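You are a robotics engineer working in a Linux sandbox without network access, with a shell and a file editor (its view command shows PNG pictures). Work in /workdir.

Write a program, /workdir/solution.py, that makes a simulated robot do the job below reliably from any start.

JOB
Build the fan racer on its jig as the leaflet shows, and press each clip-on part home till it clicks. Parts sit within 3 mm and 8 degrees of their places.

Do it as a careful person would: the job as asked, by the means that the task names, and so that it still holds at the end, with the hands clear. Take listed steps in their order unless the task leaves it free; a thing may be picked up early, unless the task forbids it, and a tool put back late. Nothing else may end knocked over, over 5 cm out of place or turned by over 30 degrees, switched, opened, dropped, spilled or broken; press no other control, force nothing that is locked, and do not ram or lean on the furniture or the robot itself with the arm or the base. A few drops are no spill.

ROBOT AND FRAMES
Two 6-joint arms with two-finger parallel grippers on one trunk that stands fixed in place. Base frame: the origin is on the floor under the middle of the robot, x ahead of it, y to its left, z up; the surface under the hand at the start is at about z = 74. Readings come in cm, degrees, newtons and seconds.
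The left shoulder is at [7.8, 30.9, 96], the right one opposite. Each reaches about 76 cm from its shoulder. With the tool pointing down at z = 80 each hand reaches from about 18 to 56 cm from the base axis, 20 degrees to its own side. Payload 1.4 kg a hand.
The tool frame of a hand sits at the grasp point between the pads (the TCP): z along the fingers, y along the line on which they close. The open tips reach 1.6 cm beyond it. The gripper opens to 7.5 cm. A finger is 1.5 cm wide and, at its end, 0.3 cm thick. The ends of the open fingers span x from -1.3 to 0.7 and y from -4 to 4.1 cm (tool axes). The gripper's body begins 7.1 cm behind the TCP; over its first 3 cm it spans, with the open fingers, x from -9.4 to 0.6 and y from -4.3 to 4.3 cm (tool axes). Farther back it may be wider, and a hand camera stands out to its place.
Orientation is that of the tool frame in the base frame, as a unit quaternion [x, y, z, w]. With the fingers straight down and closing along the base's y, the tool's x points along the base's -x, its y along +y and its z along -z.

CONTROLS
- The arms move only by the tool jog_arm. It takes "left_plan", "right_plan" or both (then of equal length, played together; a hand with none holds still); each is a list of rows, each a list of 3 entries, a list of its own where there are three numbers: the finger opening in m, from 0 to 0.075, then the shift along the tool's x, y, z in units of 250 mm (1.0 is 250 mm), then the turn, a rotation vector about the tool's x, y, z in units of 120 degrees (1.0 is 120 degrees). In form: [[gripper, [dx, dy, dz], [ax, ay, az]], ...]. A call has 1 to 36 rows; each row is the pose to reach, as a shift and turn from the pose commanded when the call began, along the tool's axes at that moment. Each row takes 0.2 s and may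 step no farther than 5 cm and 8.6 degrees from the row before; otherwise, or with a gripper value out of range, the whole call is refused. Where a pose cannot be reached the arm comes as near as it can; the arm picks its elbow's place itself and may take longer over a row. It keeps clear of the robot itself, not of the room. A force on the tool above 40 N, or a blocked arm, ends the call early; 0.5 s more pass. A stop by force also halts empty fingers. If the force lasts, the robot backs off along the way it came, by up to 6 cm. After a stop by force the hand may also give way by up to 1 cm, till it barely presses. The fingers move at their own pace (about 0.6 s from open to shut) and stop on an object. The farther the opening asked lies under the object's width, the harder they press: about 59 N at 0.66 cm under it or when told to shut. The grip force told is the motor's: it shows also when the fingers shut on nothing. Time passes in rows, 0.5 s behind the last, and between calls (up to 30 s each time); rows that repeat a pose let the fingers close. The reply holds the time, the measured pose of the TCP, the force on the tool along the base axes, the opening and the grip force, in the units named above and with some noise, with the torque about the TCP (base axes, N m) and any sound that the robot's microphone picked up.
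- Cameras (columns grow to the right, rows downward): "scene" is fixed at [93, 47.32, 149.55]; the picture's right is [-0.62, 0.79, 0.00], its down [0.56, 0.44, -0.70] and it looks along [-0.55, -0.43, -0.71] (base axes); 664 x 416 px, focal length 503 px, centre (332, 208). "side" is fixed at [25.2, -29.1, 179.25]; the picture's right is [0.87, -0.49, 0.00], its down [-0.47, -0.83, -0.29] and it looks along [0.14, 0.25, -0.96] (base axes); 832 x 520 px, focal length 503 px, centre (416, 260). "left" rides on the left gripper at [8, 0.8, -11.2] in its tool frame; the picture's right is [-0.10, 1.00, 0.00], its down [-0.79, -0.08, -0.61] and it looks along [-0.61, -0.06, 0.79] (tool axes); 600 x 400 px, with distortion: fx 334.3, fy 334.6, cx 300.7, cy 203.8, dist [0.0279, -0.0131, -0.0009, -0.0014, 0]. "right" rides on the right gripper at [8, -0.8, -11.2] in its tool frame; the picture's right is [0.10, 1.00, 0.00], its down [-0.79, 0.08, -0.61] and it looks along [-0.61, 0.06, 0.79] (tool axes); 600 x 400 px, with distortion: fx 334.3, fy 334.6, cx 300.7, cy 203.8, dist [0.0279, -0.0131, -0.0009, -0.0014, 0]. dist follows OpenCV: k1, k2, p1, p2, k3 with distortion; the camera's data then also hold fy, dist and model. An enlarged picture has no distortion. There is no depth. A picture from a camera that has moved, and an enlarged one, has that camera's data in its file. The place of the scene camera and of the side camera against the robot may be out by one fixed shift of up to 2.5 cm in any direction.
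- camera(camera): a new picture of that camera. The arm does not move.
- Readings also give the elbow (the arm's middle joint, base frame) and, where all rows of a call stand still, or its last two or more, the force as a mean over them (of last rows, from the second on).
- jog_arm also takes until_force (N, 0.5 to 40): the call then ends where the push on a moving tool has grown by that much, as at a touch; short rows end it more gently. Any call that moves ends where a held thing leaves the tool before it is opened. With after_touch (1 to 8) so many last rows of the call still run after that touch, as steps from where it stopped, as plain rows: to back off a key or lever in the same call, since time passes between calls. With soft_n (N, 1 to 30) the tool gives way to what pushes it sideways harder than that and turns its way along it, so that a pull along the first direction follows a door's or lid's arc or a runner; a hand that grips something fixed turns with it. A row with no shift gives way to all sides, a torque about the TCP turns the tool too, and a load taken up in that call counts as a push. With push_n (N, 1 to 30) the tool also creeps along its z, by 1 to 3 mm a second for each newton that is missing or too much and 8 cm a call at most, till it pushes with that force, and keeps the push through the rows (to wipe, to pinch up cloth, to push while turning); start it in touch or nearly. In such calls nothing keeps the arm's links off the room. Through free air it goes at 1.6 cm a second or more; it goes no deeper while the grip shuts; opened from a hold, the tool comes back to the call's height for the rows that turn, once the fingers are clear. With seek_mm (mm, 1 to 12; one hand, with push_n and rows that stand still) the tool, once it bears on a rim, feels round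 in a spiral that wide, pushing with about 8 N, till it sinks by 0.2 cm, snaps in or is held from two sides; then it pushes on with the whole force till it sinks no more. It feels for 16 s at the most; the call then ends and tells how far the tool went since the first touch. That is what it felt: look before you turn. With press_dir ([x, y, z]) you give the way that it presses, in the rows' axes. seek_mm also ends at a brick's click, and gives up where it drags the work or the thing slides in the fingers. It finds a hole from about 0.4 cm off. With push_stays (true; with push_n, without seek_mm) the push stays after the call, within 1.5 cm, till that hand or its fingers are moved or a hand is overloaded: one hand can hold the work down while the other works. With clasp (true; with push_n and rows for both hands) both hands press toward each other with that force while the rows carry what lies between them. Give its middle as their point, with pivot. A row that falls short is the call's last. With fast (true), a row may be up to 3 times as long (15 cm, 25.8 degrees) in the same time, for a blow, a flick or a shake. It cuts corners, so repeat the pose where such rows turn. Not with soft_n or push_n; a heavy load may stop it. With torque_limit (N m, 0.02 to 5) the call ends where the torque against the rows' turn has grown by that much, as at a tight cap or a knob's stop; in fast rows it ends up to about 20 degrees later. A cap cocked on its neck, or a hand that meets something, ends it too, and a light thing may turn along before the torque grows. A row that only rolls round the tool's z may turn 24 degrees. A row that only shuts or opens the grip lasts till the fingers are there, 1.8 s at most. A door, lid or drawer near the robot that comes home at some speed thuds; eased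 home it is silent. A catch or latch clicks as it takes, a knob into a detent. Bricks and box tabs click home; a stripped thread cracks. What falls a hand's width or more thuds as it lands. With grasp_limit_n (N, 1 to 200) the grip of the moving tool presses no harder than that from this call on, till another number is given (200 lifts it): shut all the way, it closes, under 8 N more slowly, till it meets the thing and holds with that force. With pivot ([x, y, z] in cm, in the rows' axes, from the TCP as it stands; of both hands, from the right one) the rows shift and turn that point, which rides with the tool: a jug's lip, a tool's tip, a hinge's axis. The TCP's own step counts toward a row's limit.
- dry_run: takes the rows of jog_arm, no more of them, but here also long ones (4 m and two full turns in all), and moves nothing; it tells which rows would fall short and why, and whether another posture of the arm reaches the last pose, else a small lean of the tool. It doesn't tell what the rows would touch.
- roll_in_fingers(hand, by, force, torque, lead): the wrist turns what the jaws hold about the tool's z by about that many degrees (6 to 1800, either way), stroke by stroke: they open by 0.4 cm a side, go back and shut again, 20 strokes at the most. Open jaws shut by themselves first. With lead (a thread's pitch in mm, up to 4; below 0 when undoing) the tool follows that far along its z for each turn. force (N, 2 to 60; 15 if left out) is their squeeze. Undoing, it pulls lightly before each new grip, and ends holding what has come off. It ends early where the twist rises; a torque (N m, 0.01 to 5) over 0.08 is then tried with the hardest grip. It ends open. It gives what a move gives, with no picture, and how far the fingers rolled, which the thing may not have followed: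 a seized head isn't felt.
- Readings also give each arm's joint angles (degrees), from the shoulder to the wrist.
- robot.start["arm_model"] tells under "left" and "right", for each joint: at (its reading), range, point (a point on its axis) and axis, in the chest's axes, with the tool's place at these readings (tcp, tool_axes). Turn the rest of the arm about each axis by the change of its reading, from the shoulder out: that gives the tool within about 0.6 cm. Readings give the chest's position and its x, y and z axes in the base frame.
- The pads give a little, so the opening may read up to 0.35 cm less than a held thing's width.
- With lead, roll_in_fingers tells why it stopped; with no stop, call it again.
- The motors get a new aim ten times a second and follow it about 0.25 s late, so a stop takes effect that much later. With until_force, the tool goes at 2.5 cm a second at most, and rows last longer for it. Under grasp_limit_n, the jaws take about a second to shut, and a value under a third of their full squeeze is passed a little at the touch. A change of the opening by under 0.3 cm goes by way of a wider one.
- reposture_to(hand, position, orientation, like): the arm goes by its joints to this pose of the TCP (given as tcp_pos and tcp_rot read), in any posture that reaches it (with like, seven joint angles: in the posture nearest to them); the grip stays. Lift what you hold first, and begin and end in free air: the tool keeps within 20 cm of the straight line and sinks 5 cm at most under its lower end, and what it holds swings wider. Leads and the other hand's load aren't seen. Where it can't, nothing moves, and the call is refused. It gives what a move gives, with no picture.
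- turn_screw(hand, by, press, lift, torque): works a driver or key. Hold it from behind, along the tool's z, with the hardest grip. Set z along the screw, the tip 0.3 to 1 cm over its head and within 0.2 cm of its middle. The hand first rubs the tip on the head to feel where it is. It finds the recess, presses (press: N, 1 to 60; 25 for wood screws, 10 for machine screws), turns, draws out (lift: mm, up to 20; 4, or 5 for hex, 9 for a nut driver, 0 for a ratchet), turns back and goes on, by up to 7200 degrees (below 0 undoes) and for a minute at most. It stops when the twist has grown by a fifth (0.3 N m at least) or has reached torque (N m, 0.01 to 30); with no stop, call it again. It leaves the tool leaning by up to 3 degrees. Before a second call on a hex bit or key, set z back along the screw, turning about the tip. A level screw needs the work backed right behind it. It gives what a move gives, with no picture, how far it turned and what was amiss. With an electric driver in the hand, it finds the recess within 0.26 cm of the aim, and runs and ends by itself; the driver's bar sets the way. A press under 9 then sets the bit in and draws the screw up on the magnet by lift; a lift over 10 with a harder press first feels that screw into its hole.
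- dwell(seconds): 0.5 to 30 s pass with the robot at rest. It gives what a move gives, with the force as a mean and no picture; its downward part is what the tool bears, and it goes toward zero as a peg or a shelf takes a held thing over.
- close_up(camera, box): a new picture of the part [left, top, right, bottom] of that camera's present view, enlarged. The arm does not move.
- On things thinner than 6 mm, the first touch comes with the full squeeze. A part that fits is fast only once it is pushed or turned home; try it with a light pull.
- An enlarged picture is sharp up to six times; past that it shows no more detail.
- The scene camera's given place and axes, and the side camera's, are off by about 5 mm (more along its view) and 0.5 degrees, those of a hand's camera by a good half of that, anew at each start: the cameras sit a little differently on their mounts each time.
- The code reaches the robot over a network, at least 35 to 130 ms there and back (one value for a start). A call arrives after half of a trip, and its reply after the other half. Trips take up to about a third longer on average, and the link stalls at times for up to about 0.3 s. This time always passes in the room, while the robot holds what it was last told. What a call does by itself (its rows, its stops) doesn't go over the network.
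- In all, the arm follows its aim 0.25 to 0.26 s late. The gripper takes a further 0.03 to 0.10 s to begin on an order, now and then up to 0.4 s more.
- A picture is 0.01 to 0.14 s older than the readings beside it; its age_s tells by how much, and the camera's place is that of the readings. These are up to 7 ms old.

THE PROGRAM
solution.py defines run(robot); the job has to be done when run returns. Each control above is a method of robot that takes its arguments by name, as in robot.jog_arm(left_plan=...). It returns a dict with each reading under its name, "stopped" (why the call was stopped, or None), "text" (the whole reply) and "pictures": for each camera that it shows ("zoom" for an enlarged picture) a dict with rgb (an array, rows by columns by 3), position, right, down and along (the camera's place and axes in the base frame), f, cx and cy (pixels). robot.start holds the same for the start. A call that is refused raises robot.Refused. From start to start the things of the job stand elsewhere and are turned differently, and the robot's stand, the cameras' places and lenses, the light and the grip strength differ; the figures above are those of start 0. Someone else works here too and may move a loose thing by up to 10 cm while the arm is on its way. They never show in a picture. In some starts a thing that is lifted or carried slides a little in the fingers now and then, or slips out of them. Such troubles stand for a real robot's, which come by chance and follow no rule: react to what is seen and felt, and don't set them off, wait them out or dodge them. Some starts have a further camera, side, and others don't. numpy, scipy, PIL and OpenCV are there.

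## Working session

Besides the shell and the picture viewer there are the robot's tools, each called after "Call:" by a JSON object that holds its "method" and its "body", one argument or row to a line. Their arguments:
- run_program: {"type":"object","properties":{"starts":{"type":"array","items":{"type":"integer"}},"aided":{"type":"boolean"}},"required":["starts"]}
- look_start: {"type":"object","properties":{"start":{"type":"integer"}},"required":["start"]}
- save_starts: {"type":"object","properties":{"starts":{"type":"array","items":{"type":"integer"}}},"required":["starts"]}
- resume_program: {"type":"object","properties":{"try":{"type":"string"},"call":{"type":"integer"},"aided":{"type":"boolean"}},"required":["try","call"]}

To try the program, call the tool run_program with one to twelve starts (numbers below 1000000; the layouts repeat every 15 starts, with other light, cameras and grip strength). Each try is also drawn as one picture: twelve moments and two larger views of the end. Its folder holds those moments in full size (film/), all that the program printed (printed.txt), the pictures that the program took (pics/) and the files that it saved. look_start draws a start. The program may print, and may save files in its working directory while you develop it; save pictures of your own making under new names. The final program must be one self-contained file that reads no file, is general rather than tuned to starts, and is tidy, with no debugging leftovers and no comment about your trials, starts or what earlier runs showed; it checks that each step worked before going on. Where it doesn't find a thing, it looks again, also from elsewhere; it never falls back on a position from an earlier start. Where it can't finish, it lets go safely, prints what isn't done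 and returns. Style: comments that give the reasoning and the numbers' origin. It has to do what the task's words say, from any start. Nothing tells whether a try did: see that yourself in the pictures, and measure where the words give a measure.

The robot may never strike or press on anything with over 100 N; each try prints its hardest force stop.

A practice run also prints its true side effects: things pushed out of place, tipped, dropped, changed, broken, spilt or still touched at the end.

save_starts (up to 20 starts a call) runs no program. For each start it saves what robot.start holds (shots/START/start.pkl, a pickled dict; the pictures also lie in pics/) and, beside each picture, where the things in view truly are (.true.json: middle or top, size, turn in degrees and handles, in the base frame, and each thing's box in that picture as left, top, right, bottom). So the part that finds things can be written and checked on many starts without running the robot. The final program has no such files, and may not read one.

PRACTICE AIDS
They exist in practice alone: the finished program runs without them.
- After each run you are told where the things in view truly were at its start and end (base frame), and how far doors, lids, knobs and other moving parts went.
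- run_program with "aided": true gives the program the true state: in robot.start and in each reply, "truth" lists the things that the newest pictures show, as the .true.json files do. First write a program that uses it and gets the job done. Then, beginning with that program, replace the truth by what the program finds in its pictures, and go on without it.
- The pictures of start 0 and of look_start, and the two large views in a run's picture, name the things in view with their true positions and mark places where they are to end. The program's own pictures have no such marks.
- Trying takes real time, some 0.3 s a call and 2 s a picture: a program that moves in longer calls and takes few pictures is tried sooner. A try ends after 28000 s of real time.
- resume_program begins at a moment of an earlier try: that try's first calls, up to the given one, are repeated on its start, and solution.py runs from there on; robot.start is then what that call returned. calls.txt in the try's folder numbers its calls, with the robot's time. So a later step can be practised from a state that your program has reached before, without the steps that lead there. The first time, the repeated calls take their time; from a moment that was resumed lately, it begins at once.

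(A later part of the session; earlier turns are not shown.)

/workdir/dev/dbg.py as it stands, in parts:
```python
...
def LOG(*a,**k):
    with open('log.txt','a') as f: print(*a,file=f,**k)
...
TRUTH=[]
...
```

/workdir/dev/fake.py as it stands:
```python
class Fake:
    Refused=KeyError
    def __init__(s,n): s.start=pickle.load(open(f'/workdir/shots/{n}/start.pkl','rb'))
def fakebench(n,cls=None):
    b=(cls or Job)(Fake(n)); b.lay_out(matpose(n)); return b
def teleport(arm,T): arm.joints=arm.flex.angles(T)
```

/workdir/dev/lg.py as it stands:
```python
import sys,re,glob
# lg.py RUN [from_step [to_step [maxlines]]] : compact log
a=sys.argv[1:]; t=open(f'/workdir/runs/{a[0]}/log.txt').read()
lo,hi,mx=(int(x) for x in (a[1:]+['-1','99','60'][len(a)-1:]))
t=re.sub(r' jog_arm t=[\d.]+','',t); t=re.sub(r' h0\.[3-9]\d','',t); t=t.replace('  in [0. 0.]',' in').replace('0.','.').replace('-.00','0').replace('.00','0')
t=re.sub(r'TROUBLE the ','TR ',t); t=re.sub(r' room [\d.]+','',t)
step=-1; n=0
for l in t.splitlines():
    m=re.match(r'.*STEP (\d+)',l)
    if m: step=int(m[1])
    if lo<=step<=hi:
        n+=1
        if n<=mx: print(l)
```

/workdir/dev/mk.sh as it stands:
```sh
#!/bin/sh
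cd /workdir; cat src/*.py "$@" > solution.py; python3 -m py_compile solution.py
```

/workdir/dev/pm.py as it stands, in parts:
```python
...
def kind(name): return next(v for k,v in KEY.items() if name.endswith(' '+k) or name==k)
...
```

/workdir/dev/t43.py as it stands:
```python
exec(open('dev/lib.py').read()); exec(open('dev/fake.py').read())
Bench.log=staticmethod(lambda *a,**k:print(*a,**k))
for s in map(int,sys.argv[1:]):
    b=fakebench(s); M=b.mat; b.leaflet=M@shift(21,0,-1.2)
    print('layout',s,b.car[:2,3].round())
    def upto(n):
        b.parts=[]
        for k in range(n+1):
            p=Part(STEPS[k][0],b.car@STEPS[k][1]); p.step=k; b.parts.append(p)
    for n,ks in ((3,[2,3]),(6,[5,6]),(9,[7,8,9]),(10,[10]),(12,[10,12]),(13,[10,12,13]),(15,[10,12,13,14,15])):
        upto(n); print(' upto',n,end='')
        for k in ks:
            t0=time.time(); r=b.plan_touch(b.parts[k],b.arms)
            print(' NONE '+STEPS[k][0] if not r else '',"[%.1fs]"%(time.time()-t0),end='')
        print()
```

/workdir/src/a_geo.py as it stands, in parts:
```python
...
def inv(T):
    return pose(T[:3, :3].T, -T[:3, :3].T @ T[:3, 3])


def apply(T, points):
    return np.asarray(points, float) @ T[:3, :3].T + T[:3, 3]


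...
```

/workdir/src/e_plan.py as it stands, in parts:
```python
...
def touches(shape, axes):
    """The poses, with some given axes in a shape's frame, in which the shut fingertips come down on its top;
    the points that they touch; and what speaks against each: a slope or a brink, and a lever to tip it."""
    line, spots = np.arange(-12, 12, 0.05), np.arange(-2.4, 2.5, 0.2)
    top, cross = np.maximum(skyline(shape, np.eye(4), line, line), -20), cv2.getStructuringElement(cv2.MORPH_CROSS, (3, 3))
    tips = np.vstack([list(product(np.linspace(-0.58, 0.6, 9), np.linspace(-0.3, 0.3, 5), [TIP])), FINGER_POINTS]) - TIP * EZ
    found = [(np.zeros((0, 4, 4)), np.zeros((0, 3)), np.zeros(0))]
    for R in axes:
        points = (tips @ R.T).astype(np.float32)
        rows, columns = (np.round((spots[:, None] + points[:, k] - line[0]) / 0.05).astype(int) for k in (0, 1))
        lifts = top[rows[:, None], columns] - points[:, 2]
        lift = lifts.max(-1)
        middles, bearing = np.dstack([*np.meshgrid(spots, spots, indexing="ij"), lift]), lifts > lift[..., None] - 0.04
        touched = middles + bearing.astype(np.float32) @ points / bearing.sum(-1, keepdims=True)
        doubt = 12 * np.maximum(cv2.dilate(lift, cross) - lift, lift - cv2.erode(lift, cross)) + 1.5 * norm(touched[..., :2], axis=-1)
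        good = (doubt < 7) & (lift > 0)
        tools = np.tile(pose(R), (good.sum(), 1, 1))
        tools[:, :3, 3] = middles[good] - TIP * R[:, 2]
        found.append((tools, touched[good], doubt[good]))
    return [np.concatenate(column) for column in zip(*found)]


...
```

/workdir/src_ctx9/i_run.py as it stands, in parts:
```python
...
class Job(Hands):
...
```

```bash
cd /workdir && sed -i 's/line, spots = np.arange(-12, 12, 0.05)/line, spots = np.arange(-14, 14, 0.05)/' src/e_plan.py && python3 dev/t43.py 2 3 11 2>&1 | sed -e 's/touch //g' -e 's/ 0\./ ./g' -e 's/-0\./-./g'
```

```text
layout 2 [50.  .]
 upto 3 keeper left .2 at [-.   .   1.5] z [ .2  .1 -1. ] [1.4s] keeper left .4 at [-.   .1  1.5] z [ .1  .2 -1. ] [1.3s]
 upto 6 jumper left .3 at [-.   .1  2. ] z [ .1  .2 -1. ] [1.4s] strap left .2 at [0.  .  2.2] z [ .1  .2 -1. ] [1.4s]
 upto 9 bumper left .2 at [0.  .  1.3] z [-.1  .2 -1. ] [1.1s] lamp left .2 at [0.  .  1.8] z [-.1  .2 -1. ] [1.2s] lamp left .1 at [-.   .   1.8] z [ .  . -1.] [1.4s]
 upto 10 pylon left .5 at [-.  -.1  3. ] z [ .2  .4 -.9] [1.5s]
 upto 12 pylon right 6.5 at [ 1.6 -1.8  4. ] z [ .  . -1.] [1.1s] clamp left .6 at [-.  -.1  3. ] z [ .2  .4 -.9] [1.5s]
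 upto 13 pylon left 7.7 at [-1.2 -1.9  4. ] z [ .2  .2 -1. ] [1.1s] clamp left .6 at [-.  -.1  3. ] z [ .2  .4 -.9] [1.4s] propeller right 2.5 at [-.1 -.3  1. ] z [-.5  .  -.9] [0.5s]
 upto 15 pylon left 7.7 at [-1.2 -1.9  4. ] z [ .2  .2 -1. ] [1.0s] clamp left .6 at [-.  -.1  3. ] z [ .2  .4 -.9] [1.4s] NONE propeller [0.2s] fin left 2.0 at [0.5 .  7.3] z [ .3  .3 -.9] [1.2s] guard left .9 at [0.1 .1 8.4] z [ .3  .3 -.9] [1.5s]
layout 3 [60.  .]
 upto 3 keeper left .5 at [ .1 -.   1.5] z [ .1  .5 -.9] [0.9s] keeper left .9 at [-.1  .   1.5] z [ .2  .6 -.8] [0.9s]
 upto 6 jumper left .8 at [-.1 -.1  2. ] z [ .2  .4 -.9] [0.9s] strap left .7 at [ .1 -.   2.2] z [ .1  .5 -.9] [0.9s]
 upto 9 bumper left .7 at [0.  .1 1.3] z [ .4  .2 -.9] [0.6s] lamp left .6 at [ .1 -.1  1.8] z [ .2  .4 -.9] [0.8s] lamp left .5 at [-.   .   1.8] z [ .2  .4 -.9] [1.0s]
 upto 10 pylon left 1.0 at [-.1  .   3. ] z [ .2  .6 -.8] [1.0s]
 upto 12 pylon left 7.2 at [ 1.1 -2.   4. ] z [ .3  .3 -.9] [0.7s] clamp left 1.1 at [ .  -.1  3. ] z [ .3  .6 -.8] [1.0s]
 upto 13 pylon left 7.2 at [ 1.1 -2.   4. ] z [ .3  .3 -.9] [0.7s] clamp left 1.1 at [ .  -.1  3. ] z [ .3  .6 -.8] [1.0s] propeller right 3.0 at [-.5 -.6  .9] z [-.4  .2 -.9] [0.4s]
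 upto 15 pylon left 7.2 at [ 1.1 -2.   4. ] z [ .3  .3 -.9] [0.6s] clamp left 1.1 at [ .  -.1  3. ] z [ .3  .6 -.8] [0.8s] NONE propeller [0.1s] fin right 2.6 at [ .5 -.   7.3] z [-.2  .4 -.9] [0.7s] guard left 1.5 at [-.  -.1  8.4] z [ .5  .5 -.6] [0.9s]
layout 11 [ 60. -10.]
 upto 3 keeper left .9 at [-.1  .   1.5] z [ .2  .6 -.8] [0.8s] keeper left 1.4 at [0.  .  1.5] z [ .2  .7 -.6] [0.8s]
 upto 6 jumper left 1.3 at [0. . 2.] z [ .2  .7 -.6] [0.9s] strap left 1.0 at [ .  -.1  2.2] z [ .3  .6 -.8] [0.9s]
 upto 9 bumper left 1.4 at [0.2 .1 1.3] z [ .3  .3 -.9] [0.6s] lamp left .9 at [-.1  .   1.8] z [ .2  .6 -.8] [0.8s] lamp left .6 at [-.1 -.   1.8] z [ .1  .5 -.9] [0.9s]
 upto 10 pylon right 1.5 at [ . -.  3.] z [-.1  .5 -.9] [0.9s]
 upto 12 pylon left 7.3 at [-2.3  1.6  4. ] z [ .5  .8 -.4] [0.6s] clamp right 1.5 at [ . -.  3.] z [-.1  .5 -.9] [0.9s]
 upto 13 pylon left 7.3 at [-2.3  1.6  4. ] z [ .5  .8 -.4] [0.7s] clamp right 1.5 at [ . -.  3.] z [-.1  .5 -.9] [1.0s] propeller right 2.9 at [-.1 -.3  1. ] z [-.4  .2 -.9] [0.4s]
 upto 15 pylon right 6.9 at [-1.1 -1.9  4. ] z [ .   .2 -1. ] [0.6s] clamp right 1.5 at [ . -.  3.] z [-.1  .5 -.9] [0.8s] NONE propeller [0.1s] fin right 2.5 at [ .5 -.   7.3] z [-.2  .4 -.9] [0.6s] guard right 1.6 at [ .1 -.   8.4] z [-.1  .5 -.9] [0.8s]
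```

```bash
cd /workdir && cat >> dev/dbg.py <<'E'
def truth(self,*names):
    out=[]
    for t in TRUTH:
        p=apply(inv(self.car),t['centre'])
        if any(n in t['name'] for n in names) and abs(p[1])<6 and abs(p[0])<17:
            out.append("%s %.2f,%.2f,%.2f t%s y%s"%(t['name'].split()[-1][:4],*p,t['tilt'],t['yaw']))
    if out: LOG(' TRUE',*out,sep=' | ')
_accept=Job.accept
def _acc(self,part,step):
    r=_accept(self,part,step); truth(self,*((part.kind[:5],) if not 10<step<14 else ('pylon','motor','clamp','prop'))); return r
Job.accept=_acc
E
dev/mk.sh dev/dbg.py
```

```text
(no output)
```

Call:
{"method": "run_program", "body": {
  "starts": [30,31,32,33,34,35,37,38,40,41,43,44],
  "aided": true
}}

```text
start 30: the simulator could not run this start; take another

start 31: the program ran to its end; ended at 1856 s after 1097 calls; force stops 0; side effects: none; picture: runs/026_start31/film.png
truly, at the start (base frame, cm): racer wheel set middle [37.9, 36.6, 75.9], turned 161.0 degrees; racer wheel set middle [34.7, 22.1, 77.1], turned 153.0 degrees; racer battery middle [32.4, -26.0, 76.0], turned 73.0 degrees; racer motor middle [55.5, -35.8, 76.6], turned -180.0 degrees; axle keeper middle [57.1, 3.3, 75.9], turned -67.0 degrees; axle keeper middle [28.4, 13.3, 75.5], turned -147.0 degrees; bumper middle [42.7, 1.5, 76.2], turned 173.0 degrees; marker lamp middle [59.3, 26.4, 76.1], turned 23.0 degrees; marker lamp middle [32.7, -9.3, 76.1], turned -40.0 degrees; battery strap middle [34.8, -31.9, 76.3], turned 61.0 degrees; power jumper middle [59.9, -21.5, 76.2], turned 170.0 degrees; motor pylon middle [45.2, -44.0, 76.6], turned 49.0 degrees; motor clamp middle [51.2, -21.5, 76.7], turned -121.0 degrees; pink propeller middle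 [46.2, -35.0, 76.7], turned -90.0 degrees; fan guard middle [45.0, -27.0, 79.4], turned -90.0 degrees; tail fin middle [44.1, -16.7, 78.9], turned 106.0 degrees
truly, at the end (base frame, cm): racer wheel set middle [49.8, -6.9, 77.2], turned 90.0 degrees; racer wheel set middle [49.9, 4.0, 77.2], turned 90.0 degrees; racer battery middle [50.0, -0.5, 77.4], turned -90.0 degrees; racer motor middle [49.8, -10.9, 81.0], turned 169.0 degrees; axle keeper middle [50.0, -7.0, 77.4], turned -91.0 degrees; axle keeper middle [50.0, 4.0, 77.4], turned 90.0 degrees; bumper middle [50.0, 7.4, 77.6], turned 90.0 degrees; marker lamp middle [48.1, 7.4, 78.8], turned 17.0 degrees; marker lamp middle [51.9, 7.4, 78.8], turned -11.0 degrees; battery strap middle [50.0, -0.5, 77.7], turned 91.0 degrees; power jumper middle [50.0, -4.3, 77.6], turned -90.0 degrees; motor pylon middle [50.0, -10.6, 78.6], turned -90.0 degrees; motor clamp middle [50.0, -10.6, 81.3], turned -90.0 degrees; pink propeller middle [49.9, -13.5, 81.5], turned 0.0 degrees; fan guard middle [50.0, -15.0, 80.8], turned -90.0 degrees; tail fin middle [50.0, -17.4, 80.3], turned -90.0 degrees
The fan racer is built.

start 32: the program ran to its end; ended at 1784 s after 1107 calls; force stops 0; side effects: none; picture: runs/026_start32/film.png
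truly, at the start (base frame, cm): racer wheel set middle [38.0, 40.0, 76.6], turned 179.0 degrees; racer wheel set middle [53.2, 38.2, 76.6], turned 127.0 degrees; racer battery middle [31.7, -19.3, 76.0], turned -121.0 degrees; racer motor middle [55.5, -30.8, 76.6], turned -180.0 degrees; axle keeper middle [38.8, 30.0, 75.9], turned -76.0 degrees; axle keeper middle [43.8, 32.2, 75.9], turned 29.0 degrees; bumper middle [27.5, 15.9, 75.0], turned -10.0 degrees; marker lamp middle [44.3, 37.9, 74.9], turned -167.0 degrees; marker lamp middle [31.1, 8.9, 76.1], turned -170.0 degrees; battery strap middle [43.1, 5.4, 76.3], turned 155.0 degrees; power jumper middle [57.8, -4.3, 76.2], turned 67.0 degrees; motor pylon middle [58.9, 3.6, 77.2], turned 97.0 degrees; motor clamp middle [32.4, -1.4, 76.7], turned 43.0 degrees; pink propeller middle [46.2, -30.0, 76.7], turned -90.0 degrees; fan guard middle [45.0, -22.0, 79.4], turned -90.0 degrees; tail fin middle [60.1, -34.3, 78.9], turned -92.0 degrees
truly, at the end (base frame, cm): racer wheel set middle [49.8, 9.0, 77.2], turned 90.0 degrees; racer wheel set middle [49.8, -2.0, 77.2], turned 90.0 degrees; racer battery middle [49.9, 4.6, 77.4], turned -90.0 degrees; racer motor middle [49.9, -6.0, 81.0], turned 176.0 degrees; axle keeper middle [50.0, 9.0, 77.4], turned -90.0 degrees; axle keeper middle [50.0, -2.0, 77.4], turned 90.0 degrees; bumper middle [50.0, 12.4, 77.6], turned 90.0 degrees; marker lamp middle [48.1, 12.4, 78.8], turned 27.0 degrees; marker lamp middle [51.9, 12.4, 78.8], turned 29.0 degrees; battery strap middle [50.0, 4.5, 77.7], turned 90.0 degrees; power jumper middle [50.0, 0.7, 77.6], turned 90.0 degrees; motor pylon middle [50.0, -5.6, 78.6], turned -90.0 degrees; motor clamp middle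 [50.0, -5.6, 81.3], turned 91.0 degrees; pink propeller middle [50.1, -8.6, 80.6], turned 176.0 degrees; fan guard middle [50.0, -10.0, 80.8], turned -89.0 degrees; tail fin middle [50.0, -12.5, 80.3], turned -89.0 degrees
The fan racer is built.

start 33: the program ran to its end; ended at 985 s after 499 calls; force stops 0; side effects: none; picture: runs/026_start33/film.png
truly, at the start (base frame, cm): racer wheel set middle [41.0, 39.3, 76.6], turned 176.0 degrees; racer wheel set middle [50.6, 15.8, 77.1], turned -167.0 degrees; racer battery middle [40.2, -0.4, 76.0], turned -173.0 degrees; racer motor middle [65.5, -30.8, 76.6], turned -180.0 degrees; axle keeper middle [43.4, 29.1, 75.9], turned -5.0 degrees; axle keeper middle [51.8, 1.4, 75.9], turned 11.0 degrees; bumper middle [55.7, 38.5, 75.5], turned 90.0 degrees; marker lamp middle [38.0, 31.1, 74.9], turned -95.0 degrees; marker lamp middle [66.1, 35.1, 76.1], turned -70.0 degrees; battery strap middle [40.3, -7.6, 75.8], turned 77.0 degrees; power jumper middle [69.9, 2.3, 76.2], turned 150.0 degrees; motor pylon middle [60.5, -16.7, 77.2], turned 5.0 degrees; motor clamp middle [38.8, -19.6, 76.1], turned 102.0 degrees; pink propeller middle [56.2, -30.0, 76.7], turned -90.0 degrees; fan guard middle [55.0, -22.0, 79.4], turned -90.0 degrees; tail fin middle [46.1, -12.1, 78.9], turned -11.0 degrees
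truly, at the end (base frame, cm): racer wheel set middle [59.8, 9.1, 77.2], turned 90.0 degrees; racer wheel set middle [59.8, -1.9, 77.2], turned 90.0 degrees; racer battery middle [59.9, 4.5, 77.4], turned -89.0 degrees; racer motor middle [65.5, -30.8, 76.6], turned -180.0 degrees; axle keeper middle [60.0, 9.0, 77.4], turned -90.0 degrees; axle keeper middle [60.0, -2.0, 77.4], turned 90.0 degrees; bumper middle [55.7, 38.5, 75.5], turned 90.0 degrees; marker lamp middle [38.0, 31.1, 74.9], turned -95.0 degrees; marker lamp middle [66.1, 35.1, 76.1], turned -70.0 degrees; battery strap middle [40.3, -7.6, 75.8], turned 77.0 degrees; power jumper middle [70.7, 2.6, 76.2], turned 93.0 degrees; motor pylon middle [60.5, -16.7, 77.2], turned 5.0 degrees; motor clamp middle [38.8, -19.6, 76.1], turned 102.0 degrees; pink propeller middle [56.2, -30.0, 76.7], turned -90.0 degrees; fan guard middle [55.0, -22.0, 79.4], turned -90.0 degrees; tail fin middle [46.1, -12.1, 78.9], turned -11.0 degrees
Not fitted: jumper, strap, bumper, lamp, lamp, pylon, motor, clamp, propeller, fin, guard
2 of 2 fitted clips are home. The last mishap: the jumper can't be gripped where it lies

start 34: the simulator could not run this start; take another

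start 35: the program did not end by itself; ended at 79 s after 45 calls; force stops 0; side effects: none; picture: runs/026_start35/film.png
truly, at the start (base frame, cm): racer wheel set middle [44.9, 8.7, 77.1], turned 37.0 degrees; racer wheel set middle [52.7, 41.1, 77.1], turned -98.0 degrees; racer battery middle [48.1, 20.0, 76.0], turned 106.0 degrees; racer motor middle [60.5, -25.8, 76.6], turned -180.0 degrees; axle keeper middle [32.8, 22.1, 75.3], turned 76.0 degrees; axle keeper middle [33.8, 15.7, 75.6], turned -138.0 degrees; bumper middle [37.3, 43.8, 75.6], turned 106.0 degrees; marker lamp middle [59.7, 14.9, 76.1], turned -97.0 degrees; marker lamp middle [48.6, -1.2, 76.1], turned -36.0 degrees; battery strap middle [44.6, -26.3, 76.3], turned 32.0 degrees; power jumper middle [63.1, -6.3, 76.2], turned -126.0 degrees; motor pylon middle [41.6, -16.9, 77.2], turned 132.0 degrees; motor clamp middle [37.5, -4.4, 76.7], turned -58.0 degrees; pink propeller middle [51.2, -25.0, 76.7], turned -90.0 degrees; fan guard middle [50.0, -17.0, 79.4], turned -90.0 degrees; tail fin middle [67.8, -21.8, 77.7], turned -140.0 degrees
truly, at the end (base frame, cm): racer wheel set middle [44.9, 8.7, 77.1], turned 37.0 degrees; racer wheel set middle [52.7, 41.1, 77.1], turned -98.0 degrees; racer battery middle [48.1, 20.0, 76.0], turned 106.0 degrees; racer motor middle [60.5, -25.8, 76.6], turned -180.0 degrees; axle keeper middle [32.8, 22.1, 75.3], turned 76.0 degrees; axle keeper middle [33.8, 15.7, 75.6], turned -138.0 degrees; bumper middle [37.3, 43.8, 75.6], turned 106.0 degrees; marker lamp middle [59.7, 14.9, 76.1], turned -97.0 degrees; marker lamp middle [48.6, -1.2, 76.1], turned -36.0 degrees; battery strap middle [44.6, -26.3, 76.3],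 turned 32.0 degrees; power jumper middle [63.1, -6.3, 76.2], turned -126.0 degrees; motor pylon middle [41.6, -16.9, 77.2], turned 132.0 degrees; motor clamp middle [37.5, -4.4, 76.7], turned -58.0 degrees; pink propeller middle [51.2, -25.0, 76.7], turned -90.0 degrees; fan guard middle [50.0, -17.0, 79.4], turned -90.0 degrees; tail fin middle [67.8, -21.8, 77.7], turned -140.0 degrees

start 37: the program ran to its end; ended at 1702 s after 1002 calls; force stops 0; side effects: none; picture: runs/026_start37/film.png
truly, at the start (base frame, cm): racer wheel set middle [50.2, 38.8, 76.6], turned 149.0 degrees; racer wheel set middle [65.0, 35.3, 76.6], turned 83.0 degrees; racer battery middle [36.6, 18.3, 76.0], turned 96.0 degrees; racer motor middle [60.5, -30.8, 76.6], turned -180.0 degrees; axle keeper middle [41.5, 15.4, 75.9], turned -117.0 degrees; axle keeper middle [50.9, 30.0, 75.9], turned -141.0 degrees; bumper middle [43.5, 29.1, 76.2], turned -146.0 degrees; marker lamp middle [57.5, 15.5, 76.1], turned 9.0 degrees; marker lamp middle [63.6, 26.6, 76.1], turned -70.0 degrees; battery strap middle [36.3, -1.1, 76.3], turned -67.0 degrees; power jumper middle [42.0, -39.2, 74.7], turned 164.0 degrees; motor pylon middle [48.3, 7.5, 77.2], turned 154.0 degrees; motor clamp middle [33.4, -33.3, 76.1], turned -104.0 degrees; pink propeller middle [51.2, -30.0, 76.7], turned -90.0 degrees; fan guard middle [50.0, -22.0, 79.4], turned -90.0 degrees; tail fin middle [48.0, -1.8, 78.9], turned -74.0 degrees
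truly, at the end (base frame, cm): racer wheel set middle [54.9, 9.0, 77.2], turned 89.0 degrees; racer wheel set middle [54.8, -2.0, 77.2], turned 90.0 degrees; racer battery middle [55.0, 4.6, 77.4], turned -90.0 degrees; racer motor middle [55.0, -6.0, 81.0], turned 172.0 degrees; axle keeper middle [55.0, 9.0, 77.4], turned 89.0 degrees; axle keeper middle [55.0, -2.0, 77.4], turned -89.0 degrees; bumper middle [55.0, 12.4, 77.6], turned -90.0 degrees; marker lamp middle [56.9, 12.4, 78.8], turned 151.0 degrees; marker lamp middle [53.1, 12.4, 78.8], turned -93.0 degrees; battery strap middle [55.0, 4.5, 77.7], turned -90.0 degrees; power jumper middle [55.0, 0.7, 77.6], turned 88.0 degrees; motor pylon middle [55.0, -5.6, 78.6], turned -90.0 degrees; motor clamp middle [55.0, -5.6, 81.3], turned 90.0 degrees; pink propeller middle [55.0, -8.6, 80.5], turned 179.0 degrees; fan guard middle [55.0, -10.0, 80.8], turned -90.0 degrees; tail fin middle [55.0, -12.5, 80.3], turned -90.0 degrees
The fan racer is built.

start 38: the simulator could not run this start; take another

start 40: the program ran to its end; ended at 1166 s after 689 calls; force stops 0; side effects: none; picture: runs/026_start40/film.png
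truly, at the start (base frame, cm): racer wheel set middle [57.9, 39.3, 77.1], turned -171.0 degrees; racer wheel set middle [46.0, 44.9, 76.5], turned -151.0 degrees; racer battery middle [58.1, -13.7, 76.0], turned -100.0 degrees; racer motor middle [60.5, -25.8, 76.6], turned -180.0 degrees; axle keeper middle [44.6, 29.9, 75.9], turned 157.0 degrees; axle keeper middle [36.9, 2.7, 75.9], turned 153.0 degrees; bumper middle [52.2, 41.2, 76.2], turned 10.0 degrees; marker lamp middle [36.2, 15.5, 76.1], turned 112.0 degrees; marker lamp middle [64.2, 1.1, 76.1], turned 42.0 degrees; battery strap middle [32.3, 36.9, 74.8], turned -177.0 degrees; power jumper middle [32.9, -17.6, 74.7], turned -27.0 degrees; motor pylon middle [36.2, -10.9, 77.2], turned 32.0 degrees; motor clamp middle [64.8, 8.2, 76.7], turned 106.0 degrees; pink propeller middle [51.2, -25.0, 76.7], turned -90.0 degrees; fan guard middle [50.0, -17.0, 79.4], turned -90.0 degrees; tail fin middle [46.4, -33.8, 77.7], turned 162.0 degrees
truly, at the end (base frame, cm): racer wheel set middle [54.8, 3.0, 77.2], turned 90.0 degrees; racer wheel set middle [54.8, 14.1, 77.2], turned -90.0 degrees; racer battery middle [54.9, 9.6, 77.4], turned -90.0 degrees; racer motor middle [60.5, -25.8, 76.6], turned -180.0 degrees; axle keeper middle [55.0, 14.1, 77.4], turned 90.0 degrees; axle keeper middle [55.0, 3.1, 77.4], turned -90.0 degrees; bumper middle [52.2, 41.2, 76.2], turned 10.0 degrees; marker lamp middle [36.2, 15.5, 76.1], turned 112.0 degrees; marker lamp middle [64.2, 1.1, 76.1], turned 42.0 degrees; battery strap middle [32.3, 36.9, 74.8], turned -177.0 degrees; power jumper middle [32.9, -17.6, 74.7], turned -27.0 degrees; motor pylon middle [36.2, -10.9, 77.2], turned 32.0 degrees; motor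 clamp middle [64.8, 8.2, 76.7], turned 106.0 degrees; pink propeller middle [51.2, -25.0, 76.7], turned -90.0 degrees; fan guard middle [50.0, -17.0, 79.4], turned -90.0 degrees; tail fin middle [46.4, -33.8, 77.7], turned 162.0 degrees
Not fitted: jumper, strap, bumper, lamp, lamp, pylon, motor, clamp, propeller, fin, guard
2 of 2 fitted clips are home. The last mishap: the right arm doesn't get where it is sent

start 41: the program ran to its end; ended at 1008 s after 605 calls; force stops 0; side effects: none; picture: runs/026_start41/film.png
truly, at the start (base frame, cm): racer wheel set middle [69.2, 26.7, 76.6], turned 134.0 degrees; racer wheel set middle [49.8, 10.8, 77.1], turned 173.0 degrees; racer battery middle [46.9, 26.0, 76.0], turned 90.0 degrees; racer motor middle [65.5, -40.8, 76.6], turned -180.0 degrees; axle keeper middle [70.1, 7.0, 75.9], turned 174.0 degrees; axle keeper middle [40.9, 10.9, 75.9], turned 81.0 degrees; bumper middle [56.3, 25.9, 76.2], turned -128.0 degrees; marker lamp middle [54.1, -8.7, 76.1], turned 165.0 degrees; marker lamp middle [66.5, 8.1, 76.1], turned -79.0 degrees; battery strap middle [43.3, -11.9, 76.3], turned 176.0 degrees; power jumper middle [43.9, 0.4, 76.2], turned 3.0 degrees; motor pylon middle [40.9, -44.9, 77.2], turned 141.0 degrees; motor clamp middle [39.4, -21.9, 76.1], turned 52.0 degrees; pink propeller middle [56.2, -40.0, 76.7], turned -90.0 degrees; fan guard middle [55.0, -32.0, 79.4], turned -90.0 degrees; tail fin middle [49.0, -6.6, 78.9], turned 100.0 degrees
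truly, at the end (base frame, cm): racer wheel set middle [59.8, -12.0, 77.2], turned 91.0 degrees; racer wheel set middle [59.8, -1.0, 77.2], turned -90.0 degrees; racer battery middle [46.2, -26.9, 76.0], turned -120.0 degrees; racer motor middle [65.5, -40.8, 76.6], turned -180.0 degrees; axle keeper middle [60.0, -12.0, 77.4], turned 90.0 degrees; axle keeper middle [60.0, -1.0, 77.4], turned 89.0 degrees; bumper middle [56.3, 25.9, 76.2], turned -128.0 degrees; marker lamp middle [53.9, -8.5, 76.1], turned 164.0 degrees; marker lamp middle [66.5, 8.1, 76.1], turned -79.0 degrees; battery strap middle [43.3, -11.9, 76.3], turned 176.0 degrees; power jumper middle [43.9, 0.4, 76.2], turned 3.0 degrees; motor pylon middle [40.9, -44.9, 77.2], turned 141.0 degrees; motor clamp middle [39.4, -21.9, 76.1], turned 52.0 degrees; pink propeller middle [56.2, -40.0, 76.7], turned -90.0 degrees; fan guard middle [55.0, -32.0, 79.4], turned -90.0 degrees; tail fin middle [49.0, -6.6, 78.9], turned 100.0 degrees
Not fitted: battery, jumper, strap, bumper, lamp, lamp, pylon, motor, clamp, propeller, fin, guard
2 of 2 fitted clips are home. The last mishap: the battery isn't in the fingers as it was

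start 43: the program ran to its end; ended at 1905 s after 1178 calls; force stops 2, the hardest at 40 N; side effects: none; picture: runs/026_start43/film.png
truly, at the start (base frame, cm): racer wheel set middle [49.9, 27.7, 77.1], turned -123.0 degrees; racer wheel set middle [61.7, 26.6, 76.6], turned 89.0 degrees; racer battery middle [44.9, 20.5, 76.0], turned -46.0 degrees; racer motor middle [55.5, -35.8, 76.6], turned -180.0 degrees; axle keeper middle [36.1, 29.3, 75.9], turned 179.0 degrees; axle keeper middle [57.1, 5.8, 75.9], turned 28.0 degrees; bumper middle [27.6, 27.0, 75.0], turned 13.0 degrees; marker lamp middle [63.3, 19.9, 74.9], turned -179.0 degrees; marker lamp middle [43.0, 27.2, 76.1], turned 113.0 degrees; battery strap middle [43.6, 5.1, 76.3], turned 149.0 degrees; power jumper middle [31.3, 14.7, 76.2], turned -29.0 degrees; motor pylon middle [65.3, -29.1, 75.8], turned -78.0 degrees; motor clamp middle [35.1, -40.7, 76.7], turned -84.0 degrees; pink propeller middle [46.2, -35.0, 76.7], turned -90.0 degrees; fan guard middle [45.0, -27.0, 79.4], turned -90.0 degrees; tail fin middle [39.0, -21.6, 78.9], turned -115.0 degrees
truly, at the end (base frame, cm): racer wheel set middle [48.4, 5.5, 79.4], turned 8.0 degrees; racer wheel set middle [50.2, -7.0, 77.5], turned -82.0 degrees; racer battery middle [50.0, -0.5, 77.6], turned -88.0 degrees; racer motor middle [55.6, -35.8, 76.6], turned -180.0 degrees; axle keeper middle [50.1, 4.6, 78.2], turned -179.0 degrees; axle keeper middle [50.3, -7.0, 77.7], turned 92.0 degrees; bumper middle [49.6, 7.4, 77.8], turned -88.0 degrees; marker lamp middle [47.6, 7.4, 78.9], turned 165.0 degrees; marker lamp middle [51.4, 7.5, 79.2], turned -36.0 degrees; battery strap middle [50.0, -0.5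, 77.9], turned -87.0 degrees; power jumper middle [50.1, -4.3, 77.9], turned -87.0 degrees; motor pylon middle [35.9, 0.8, 77.0], turned 36.0 degrees; motor clamp middle [35.2, -40.6, 76.7], turned -84.0 degrees; pink propeller middle [46.2, -35.0, 76.7], turned -90.0 degrees; fan guard middle [45.1, -26.9, 79.4], turned -90.0 degrees; tail fin middle [39.1, -21.6, 78.9], turned -115.0 degrees
abort

start 44: the program ran to its end; ended at 1085 s after 628 calls; force stops 0; side effects: none; picture: runs/026_start44/film.png
truly, at the start (base frame, cm): racer wheel set middle [41.7, 30.4, 77.1], turned 77.0 degrees; racer wheel set middle [62.1, 14.4, 77.1], turned -72.0 degrees; racer battery middle [39.7, 8.7, 76.0], turned 17.0 degrees; racer motor middle [60.5, -35.8, 76.6], turned -180.0 degrees; axle keeper middle [48.9, 29.3, 75.9], turned -44.0 degrees; axle keeper middle [33.4, -2.6, 75.4], turned -177.0 degrees; bumper middle [56.8, 34.6, 75.0], turned -64.0 degrees; marker lamp middle [65.8, 4.8, 76.1], turned 20.0 degrees; marker lamp middle [63.6, -4.2, 76.1], turned 4.0 degrees; battery strap middle [47.7, -1.8, 76.3], turned 160.0 degrees; power jumper middle [41.4, 18.1, 76.2], turned 120.0 degrees; motor pylon middle [64.4, -44.3, 76.5], turned 65.0 degrees; motor clamp middle [37.9, -35.7, 76.7], turned -21.0 degrees; pink propeller middle [51.2, -35.0, 76.7], turned -90.0 degrees; fan guard middle [50.0, -27.0, 79.4], turned -90.0 degrees; tail fin middle [40.2, -41.6, 78.9], turned -1.0 degrees
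truly, at the end (base frame, cm): racer wheel set middle [52.8, 8.4, 77.2], turned -41.0 degrees; racer wheel set middle [54.9, -6.2, 77.4], turned -90.0 degrees; racer battery middle [39.7, 8.7, 76.0], turned 17.0 degrees; racer motor middle [60.5, -35.8, 76.6], turned -180.0 degrees; axle keeper middle [40.5, 0.3, 76.6], turned -117.0 degrees; axle keeper middle [40.4, 25.0, 75.9], turned 150.0 degrees; bumper middle [56.8, 34.6, 75.0], turned -64.0 degrees; marker lamp middle [65.8, 4.8, 76.1], turned 20.0 degrees; marker lamp middle [63.6, -4.2, 76.1], turned 4.0 degrees; battery strap middle [47.7, -1.8, 76.3], turned 160.0 degrees; power jumper middle [41.4, 18.1, 76.2], turned 120.0 degrees; motor pylon middle [64.4, -44.4, 76.5], turned 65.0 degrees; motor clamp middle [37.9, -35.7, 76.7], turned -21.0 degrees; pink propeller middle [51.2, -35.0, 76.7], turned -90.0 degrees; fan guard middle [50.0, -27.0, 79.4], turned -90.0 degrees; tail fin middle [40.2, -41.6, 78.9], turned -1.0 degrees
Not fitted: keeper, keeper, battery, jumper, strap, bumper, lamp, lamp, pylon, motor, clamp, propeller, fin, guard
0 of 0 fitted clips are home. The last mishap: the fingers didn't shut on the keeper as they should
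```

```bash
cd /workdir; ls runs | grep 026; ls runs/026_start35 | head -30; cat runs/026_start35/printed.txt; cat runs/026_start35/log.txt; tail -3 runs/026_start35/calls.txt | cut -c1-200
```

```text
026_start30
026_start31
026_start32
026_start33
026_start34
026_start35
026_start37
026_start38
026_start40
026_start41
026_start43
026_start44
calls.txt
film
film.png
log.txt
pics
printed.txt
solution.py
w001_0.jpg
w002_0.jpg
w003_0.jpg
w004_0.jpg
w005_0.jpg
w006_0.jpg
w007_0.jpg
w008_0.jpg
w009_0.jpg
w010_0.jpg
w011_0.jpg
w012_0.jpg
w013_0.jpg
w014_0.jpg
w015_0.jpg
w016_0.jpg
w017_0.jpg
w018_0.jpg
w019_0.jpg
w020_0.jpg
cal right 0.61 [ 0.09  1.26 -0.04] [-0.03  0.88 -0.61  1.9  -1.07 -1.59]
cal left 0.57 [-0.68  1.03 -0.08] [ 0.62 -0.24 -0.09 -0.7  -1.   -0.95]
survey 100: 16 views  missing []
STEP 0 wheels t=79 cpu=10
43 77.1 s close_up
44 79.2 s jog_arm
45 79.2 s close_up
```

```bash
cd /workdir && python3 dev/lg.py 026_start32 -1 99 200 | cut -c1-260
```

```text
cal right .58 [-.41  1.36 -.04] [ .56  .03 -.41 -.08 -1.54  1.47]
cal left .6 [.34 1.23 .1 ] [ 1.07  .18  .31  .56 -1.89 -1.22]
survey 100: 17 views  missing []
STEP 0 wheels t=97 cpu=10
 inspect wheels 2 views sup .44 margin 10 at [-7.5 39.8  1.4] tilt 10 23
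 take left cost 6.3 w 3.72/6.0 weak 2.7 tilt 4 [.58 .02 0] [.55 .10 1] g3.74/13 g3.66/59 off .11 sup .50 in hand .2,-.5,-1.6° -.02,.23,.34 26
 in (-.13,.15) (-.10,-.05) (-.07,.01) F0:-.02,0,-.12 HOME 31
 open +1.21 jump 0,-.01,0 end .58 accept .16 .9 .9,1.0,-.1° -.03,-.15,-.01 32
 TRUE | set -7.58,-.22,.60 t3 y9.0
STEP 1 wheels t=194 cpu=155
 inspect wheels 2 views sup .38 margin 10 at [ 7.7 38.1  1.4] tilt 10 34
 take left cost 6.6 w 3.72/6.0 weak 2.4 tilt 20 [.51 .31 1] [.55 .33 0] g3.74/10 g3.66/58 off .12 sup .51 in hand -.0,-.0,-.6° 0,.25,.43 37
 in (noslid .39>.45 .28 0) (-.07,.06) (noslid .36>.46 .27 0) (-.05,-.01) F0:-.04,.07,.04 HOME 41
 open +1.21 jump 0,-.01,.01 end .47 accept .14 .8 .8,-1.4,-.0° .05,-.02,-.13 42
 TRUE | set -7.48,-.12,.60 t1 y9.0 | set 3.52,-.22,.60 t0 y9.0
STEP 2 keeper t=254 cpu=159
 inspect keeper 2 views sup .68 margin .06 at [-6.7 3.   .8] tilt 0 44
 take left cost 7.5 w 2.79/5.1 weak 2.6 tilt 6 [.79 .04 0] [.76 .05 0] g2.77/6 g2.7/56 off .06 sup .74 in hand -1.0,.3,-.0° .02,-.21,.12 47
 in (.06,.04) F0:0,.02,.07 <snap> F3:.04,.05,-.04 HOME 50
 open +1.21 jump .01,.01,.02 end .54 accept .02 .8 .8,-.0,.0° .01,.02,0 51
 TRUE | keep -7.48,-.12,.80 t0 y-9.0
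STEP 3 keeper t=316 cpu=165
 inspect keeper 2 views sup .69 margin .06 at [-1.7 32.2  .7] tilt 1 53
 take left cost 5.6 w 2.79/5.1 weak 1.7 tilt 25 [.80 .01 1] [.81 .01 1] g2.77/12 g2.74/57 off .07 sup .60 in hand .8,-.1,-.1° 0,-.01,.21 56
 open +1.21 jump -.01,-.92,-.08 set down at [-2. 32. -.] tilt 1 sup .56 -.4,-.1,.6° -.16,.05,-.01 58
 take left cost 6.2 w 2.79/5.1 weak 2.0 tilt 30 [.78 .09 0] [.81 .10 0] g2.77/12 g2.74/56 off .07 sup .59 in hand -.7,.7,.5° -.01,.14,.44 61
 open +1.21 jump 0,-.84,-.10 set down at [-2. 32.  .] tilt 1 sup .82 -1.2,-.4,.7° -.38,-.08,-.02 63
 take left cost 5.6 w 2.79/5.1 weak 1.7 tilt 24 [.81 .01 0] [.81 .01 0] g2.77/12 g2.74/57 off .05 sup .64 in hand 1.7,-.5,.2° .01,0,.23 66
 open +1.21 jump .06,-.63,-.08 set down at [-2. 32.  .] tilt 2 sup .82 -1.6,-.3,-.3° -.18,-.03,-.02 68
 take left cost 5.6 w 2.79/5.1 weak 1.7 tilt 24 [.82 .01 0] [.80 .01 0] g2.77/12 g2.7/56 off .03 sup .65 in hand .6,-.6,-.0° 0,-.10,-.05 71
 in (-.01,-.06) <snap> F0:.08,-.01,.07 HOME 74
 open +.44 jump .23,.06,.26 end .86 accept .04 .3 -.3,-.1,-.0° .01,-.04,-.02 75
 TRUE | keep -7.48,-.12,.80 t0 y-9.0 | keep 3.52,-.02,.80 t0 y9.0
STEP 4 battery t=455 cpu=175
 inspect battery 2 views sup .62 margin 10 at [-13.8 -19.3   .8] tilt 0 77
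 take right cost 6.7 w 2.64/4.9 weak 1.7 tilt 30 [.51 .05 0] [.50 .10 0] g2.55/12 g2.52/56 off .52 sup .42 in hand .7,1.2,-1.5° -.60,.14,.12 80
 open +1.21 jump -.10,-.07,.02 set down at [-6. 13.  .] tilt 0 sup .50 -.3,.2,2.3° -.37,-.31,-.02 82
 inspect battery 2 views sup .52 margin .17 at [-6.4 12.6  .8] tilt 0 84
 take left cost 5.9 w 2.64/4.9 weak 1.9 tilt 24 [.79 .02 0] [.81 .02 0] g2.55/10 g2.52/56 off .10 sup .69 in hand 1.5,.8,-.6° -.05,.02,.29 87
 in (.04,.11) (.01,-.06) F0:0,-.16,.71 F3:-.04,-.18,.80 F6:-.07,-.22,.76 miss 91
  in [.   .05] (-.05,.01) F0:-.02,.05,.08 snug -.51,-.06,-.15 HOME 93
 open +1.21 jump -.02,.09,-.02 end .75 accept .12 1.1 -.8,.6,.3° -.10,-.05,-.04 94
 gauge .45 .1,-.0,.1° -.05,-.02,-.02 98
 TRUE | batt -3.08,-.12,.80 t0 y-9.0
STEP 5 jumper t=624 cpu=187
 inspect jumper 2 views sup .59 margin .20 at [12.3 -4.4  .8] tilt 1 100
 take right cost 7.0 w 2.60/4.9 weak 1.9 tilt 31 [.78 .22 1] [.72 .22 1] g2.59/11 g2.52/57 off .04 sup .44 in hand -1.1,1.6,.1° .16,.01,.08 103
 in (.05,-.20) (.03,-.02) F0:-.11,.02,.15 <snap> F3:-.09,-.02,.04 HOME 107
 open +1.21 jump .01,0,.02 end .45 accept .09 1.1 .1,.9,-.7° -.09,-.01,-.03 108
 TRUE | jump .82,-.02,10 t0 y9.0
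STEP 6 strap t=698 cpu=194
   LOST lamp [-1.26 37.82 -.29]
 inspect strap 2 views sup .37 margin 10 at [-2.4  5.4  1.1] tilt 0 110
survey 13: 6 views [('lamp', [-1.0, 38.0])] missing []
 take left cost 4.8 w 4.82/6.2 weak 1.7 tilt 18 [.62 .04 0] [.58 .03 0] g4.85/12 g4.77/57 off .03 sup .55 in hand .8,-1.1,.9° 0,-.02,.30 119
 in (-.04,0) F0:-.03,-.03,.16 <snap> F3:-.06,-.06,.10 HOME 122
 open +1.21 jump .01,-.01,0 end .65 accept .05 .5 -.1,-.2,-.4° 0,.02,.04 123
 TRUE | stra -2.98,-.02,1.10 t0 y9.0
STEP 7 bumper t=787 cpu=202
 inspect bumper 2 views sup .58 margin 10 at [-18.   15.9  -.2] tilt 0 125
 take left cost 5.8 w 5.78/7.5 weak 2.4 tilt 6 [.71 .02 0] [.78 .02 0] g5.77/12 g5.74/57 off .13 sup .66 in hand -.2,1.2,-.2° -.08,0,-.03 128
 in (-.07,-.07) (.02,-.09) <snap> F0:0,-.04,.02 HOME 132
 open +.88 jump -.07,.12,.28 end .61 accept .10 .3 .1,-.0,.2° .04,-.04,.09 133
 TRUE | bump -1.88,-.12,10 t0 y9.0
STEP 8 lamp t=863 cpu=209
 inspect lamp 2 views sup .56 margin .34 at [-14.4   8.9   .8] tilt 1 135
 take left cost 7.9 w 1.50/3.8 weak 3.4 tilt 1 [.61 .06 1] [.55 .05 1] g1.41/13 g1.37/60 off .03 sup .44 in hand 1.6,-1.3,-.2° -.03,.05,.14 138
 in (-.07,.03) <snap> F0:.08,.04,.02 HOME 141
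 open +.77 jump 0,-.01,.05 end .40 accept .22 2.3 2.3,-.2,-.0° 0,-.02,.22 142
 TRUE | lamp -1.98,1.88,2.20 t0 y29.0
STEP 9 lamp t=925 cpu=217
 inspect lamp 2 views sup .48 margin 10 at [-1.2 37.8 -.4] tilt 2 144
 take left cost 7.9 w 1.50/3.8 weak 3.6 tilt 2 [.36 .05 2] [.38 .05 2] g1.41/13 g1.37/60 off .10 sup .47 in hand -.1,-2.0,-.0° -.02,.10,.30 147
 in (-.06,-.04) <snap> F0:.01,-.02,.06 HOME 150
 open +.97 jump .05,-.08,.05 end .46 accept .18 3.0 3.0,.1,.3° 0,0,.18 151
 TRUE | lamp -1.98,-1.92,2.20 t0 y27.0 | lamp -1.98,1.88,2.20 t0 y29.0
STEP 10 pylon t=988 cpu=221
 inspect pylon 2 views sup .64 margin .06 at [13.4  3.6  2. ] tilt 0 153
 take left cost 11.9 w 4.52/6.8 weak 1.6 tilt 30 [.67 .03 0] [.66 .02 0] g4.51/12 g4.48/57 off .04 sup .53 in hand .4,-.6,.3° 0,.11,-.06 156
 open +1.21 jump -.01,-.03,.01 set down at [-5. -6.  .] tilt 0 sup .66 -.1,.1,.2° -.06,.18,.02 158
 take right cost 4.6 w 4.52/6.8 weak 1.7 tilt 12 [.45 .05 0] [.46 .05 0] g4.51/12 g4.44/57 off .05 sup .32 in hand .1,3.6,4.2° .16,.21,.55 161
 open +1.21 jump -.01,0,-.04 set down at [ -6. -13.   .] tilt 0 sup .61 .1,.1,-3.1° -.14,.05,.03 163
 take right cost 4.5 w 4.20/6.5 weak 1.5 tilt 30 [.52 .05 0] [.52 .06 0] g4.18/13 g4.11/57 off .10 sup .42 in hand .1,.7,-.0° -.21,0,.18 166
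 in (.03,-.13) (.27,-.13) (-.07,-.02) F0:-.08,.02,.13 <snap> F3:-.08,-.05,.06 HOME 171
 open +1.21 jump .08,-.06,-.05 end .40 accept .05 .4 -.0,.4,.1° -.03,-.02,.03 172
 TRUE | pylo 7.02,-.02,20 t0 y-9.0
STEP 11 motor t=1158 cpu=242
 inspect motor 2 views sup .43 margin .17 at [ 1.  -3.8   1.4] tilt 0 174
 take right cost 9.8 w 2.76/4.1 weak 3.1 tilt 6 [.33 .07 1] [.40 .03 0] g2.74/8 g2.66/55 off .04 sup .47 in hand .2,2.2,.2° .03,-.01,.51 177
 (noslid .32>.25 .87 2) open +1.21 jump .09,.02,.63 set down at [ -6. -14.   1.] tilt 0 sup .33 -.2,.1,1.1° -.37,-.15,-.01 179
 inspect motor 2 views sup .36 margin .25 at [ -6.6 -13.8   1.4] tilt 1 181
 take right cost 7.6 w 2.76/5.1 weak 2.3 tilt 19 [.52 .01 1] [.45 .02 0] g2.74/10 g2.66/58 off .13 sup .36 in hand -.5,-.6,.5° .15,-.01,.35 184
 (noslid .37>.31 1.28 2) open +1.21 jump -.01,-.11,.01 set down at [ -6. -14.   1.] tilt 0 sup .41 -.1,-.2,1.3° -.39,-.20,-.03 186
 inspect motor 2 views sup .39 margin .25 at [ -6.6 -13.9   1.4] tilt 1 188
 take right cost 7.6 w 2.76/5.1 weak 2.3 tilt 19 [.47 .06 2] [.42 .06 2] g2.74/11 g2.66/57 off .14 sup .24 in hand -.6,-2.8,.4° .20,-.01,.20 191
 (noslid .43>.40 .10 4) in (noslid .38>.32 .07 16) (noslid .41>.38 .09 15) (-.03,.06) F0:.05,-.17,.19 snug .24,-.21,0 HOME 194
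 open +1.21 jump .01,.02,0 end .39 accept .15 1.8 -1.0,1.7,-.4° .03,-.15,.01 195
 gauge .42 -.2,.1,-.5° .03,-.15,0 199
 TRUE | moto 7.52,-.22,4.40 t90 y18.0 | pylo 7.12,-.02,20 t0 y-9.0
STEP 12 clamp t=1327 cpu=259
 inspect clamp 2 views sup .57 margin 10 at [-13.1  -1.4   1.5] tilt 0 201
 take right cost 3.6 w 4.20/6.5 weak 1.1 tilt 18 [.67 .03 0] [.61 .01 1] g4.18/8 g4.11/56 off .10 sup .40 in hand -.9,.7,.5° -.28,.03,.34 204
 in (.08,-.11) (-.02,-.04) F0:-.04,.01,.52 HOME 208
 open +1.21 jump .11,.09,.12 end .55 accept .13 .7 .4,.3,.5° .02,.01,.13 209
 TRUE | moto 7.52,-.22,4.40 t90 y18.0 | pylo 7.12,-.02,20 t0 y-9.0 | clam 7.12,-.02,4.80 t0 y91.0
 touch clamp right .3 at [-.  .  3.] z [-.1  .2 -1. ] <snap> -.06,.02,-.03 211
STEP 13 propeller t=1417 cpu=272
 gauge .40 -.3,.4,-.6° .03,-.14,.01 215
 inspect propeller 2 views sup .58 margin .13 at [  .7 -3.    1.5] tilt 0 217
 aside guard
 inspect guard 2 views sup .64 margin .24 at [ -.5 -22.    4.2] tilt 0 219
 take right cost 11.2 w 1.18/3.5 weak 1.3 tilt 6 [.77 .04 0] [.77 .06 0] g1.15/25 g1.11/60 off .07 sup .78 in hand -1.9,-.3,.3° -.01,.19,-.08 222
 open +1.21 jump -.08,-.03,.02 set down at [ -6. -16.   .] tilt 0 sup .74 -.1,-.1,.1° -.23,.20,-.01 224
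 take right cost 7.9 w 5.50/7.5 weak 2.0 tilt 40 [.57 .04 0] [.57 .04 0] g5.44/12 g5.37/57 off .02 sup .43 in hand -.2,.9,.3° .03,.05,.23 227
   (way short by 1.9)
 touch clamp left 2.0 at [.1 .  3. ] z [ .6  .2 -.8] -.03,-.03,-.08 <pop> -.12,-.06,-.31 -.27,-.25,-.56 holds [ 2.2  .4 12.8] 230
 in (.17,.09) (-.10,-.02) (-.08,-.08) (.05,-.03) F0:.36,-.14,.72 <snap> F3:.19,.14,.10 HOME 235
 open +1.06 jump -.04,-.12,-.01 helper -.31,-.27,-.60 [ .  -.4 13.7] end .47 accept .04 .6 -.4,-.1,.5° 0,-.02,.03 236
 TRUE | moto 7.52,-.12,4.40 t90 y179.0 | pylo 7.12,-.02,20 t0 y-9.0 | clam 7.12,-.02,4.70 t0 y91.0 | prop 1.12,-.02,3.90 t90 y179.0
 touch pylon right 7.0 at [1.1 1.7 4. ] z [-.1  .2 -1. ] <snap> -.06,.24,.19 238
STEP 14 fin t=1604 cpu=295
 <pop> inspect fin 2 views sup .73 margin .40 at [ 14.6 -34.2   3.7] tilt 1 240
 take right cost 7.3 w 3.28/5.6 weak 2.7 tilt 24 [.71 .06 1] [.78 .05 1] g3.29/7 g3.18/56 off .05 sup .74 in hand -.1,-.4,-.3° .01,.02,.32 243
 in (-.03,.12) (.04,-.05) F0:-.05,.05,.72 F3:-.05,.01,.78 F6:-.03,-.02,.83 miss 247
  in [ .05 -.05] (-.15,.12) (.07,.04) <snap> F0:-.10,-.08,.09 HOME 250
 open +.39 jump .31,-.07,.19 end .69 accept .10 1.1 -1.0,.1,.2° -.08,-.04,.03 251
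 TRUE | fin 13.92,-.02,3.70 t0 y-89.0
 touch fin right 1.0 at [.4 .  7.3] z [-.2  .2 -1. ] -.02,.01,-.04 F3:.02,.02,-.28 F6:-.13,-.01,-.82 253
 touch pylon right 7.0 at [1.1 1.7 4. ] z [-.1  .2 -1. ] .12,-.05,.01 <snap> F3:.15,-.18,-.13 255
STEP 15 guard t=1728 cpu=311
 take right cost 6.0 w 1.18/3.5 weak 1.3 tilt 18 [.66 .04 0] [.73 .13 0] g1.18/10 g1.11/57 off .08 sup .68 in hand -1.6,-2.2,1.3° -.01,.32,.23 258
 in (-.03,.02) F0:-.13,.20,.68 F3:-.06,.04,.46 <snap> F6:.01,.09,-.09 HOME 261
 open +1.19 jump .27,-.10,.13 end .61 accept .11 1.0 .5,.1,.9° 0,.10,-.05 262
 TRUE | guar 11.52,-.02,4.20 t0 y-89.0
END cpu 317.019817615
```

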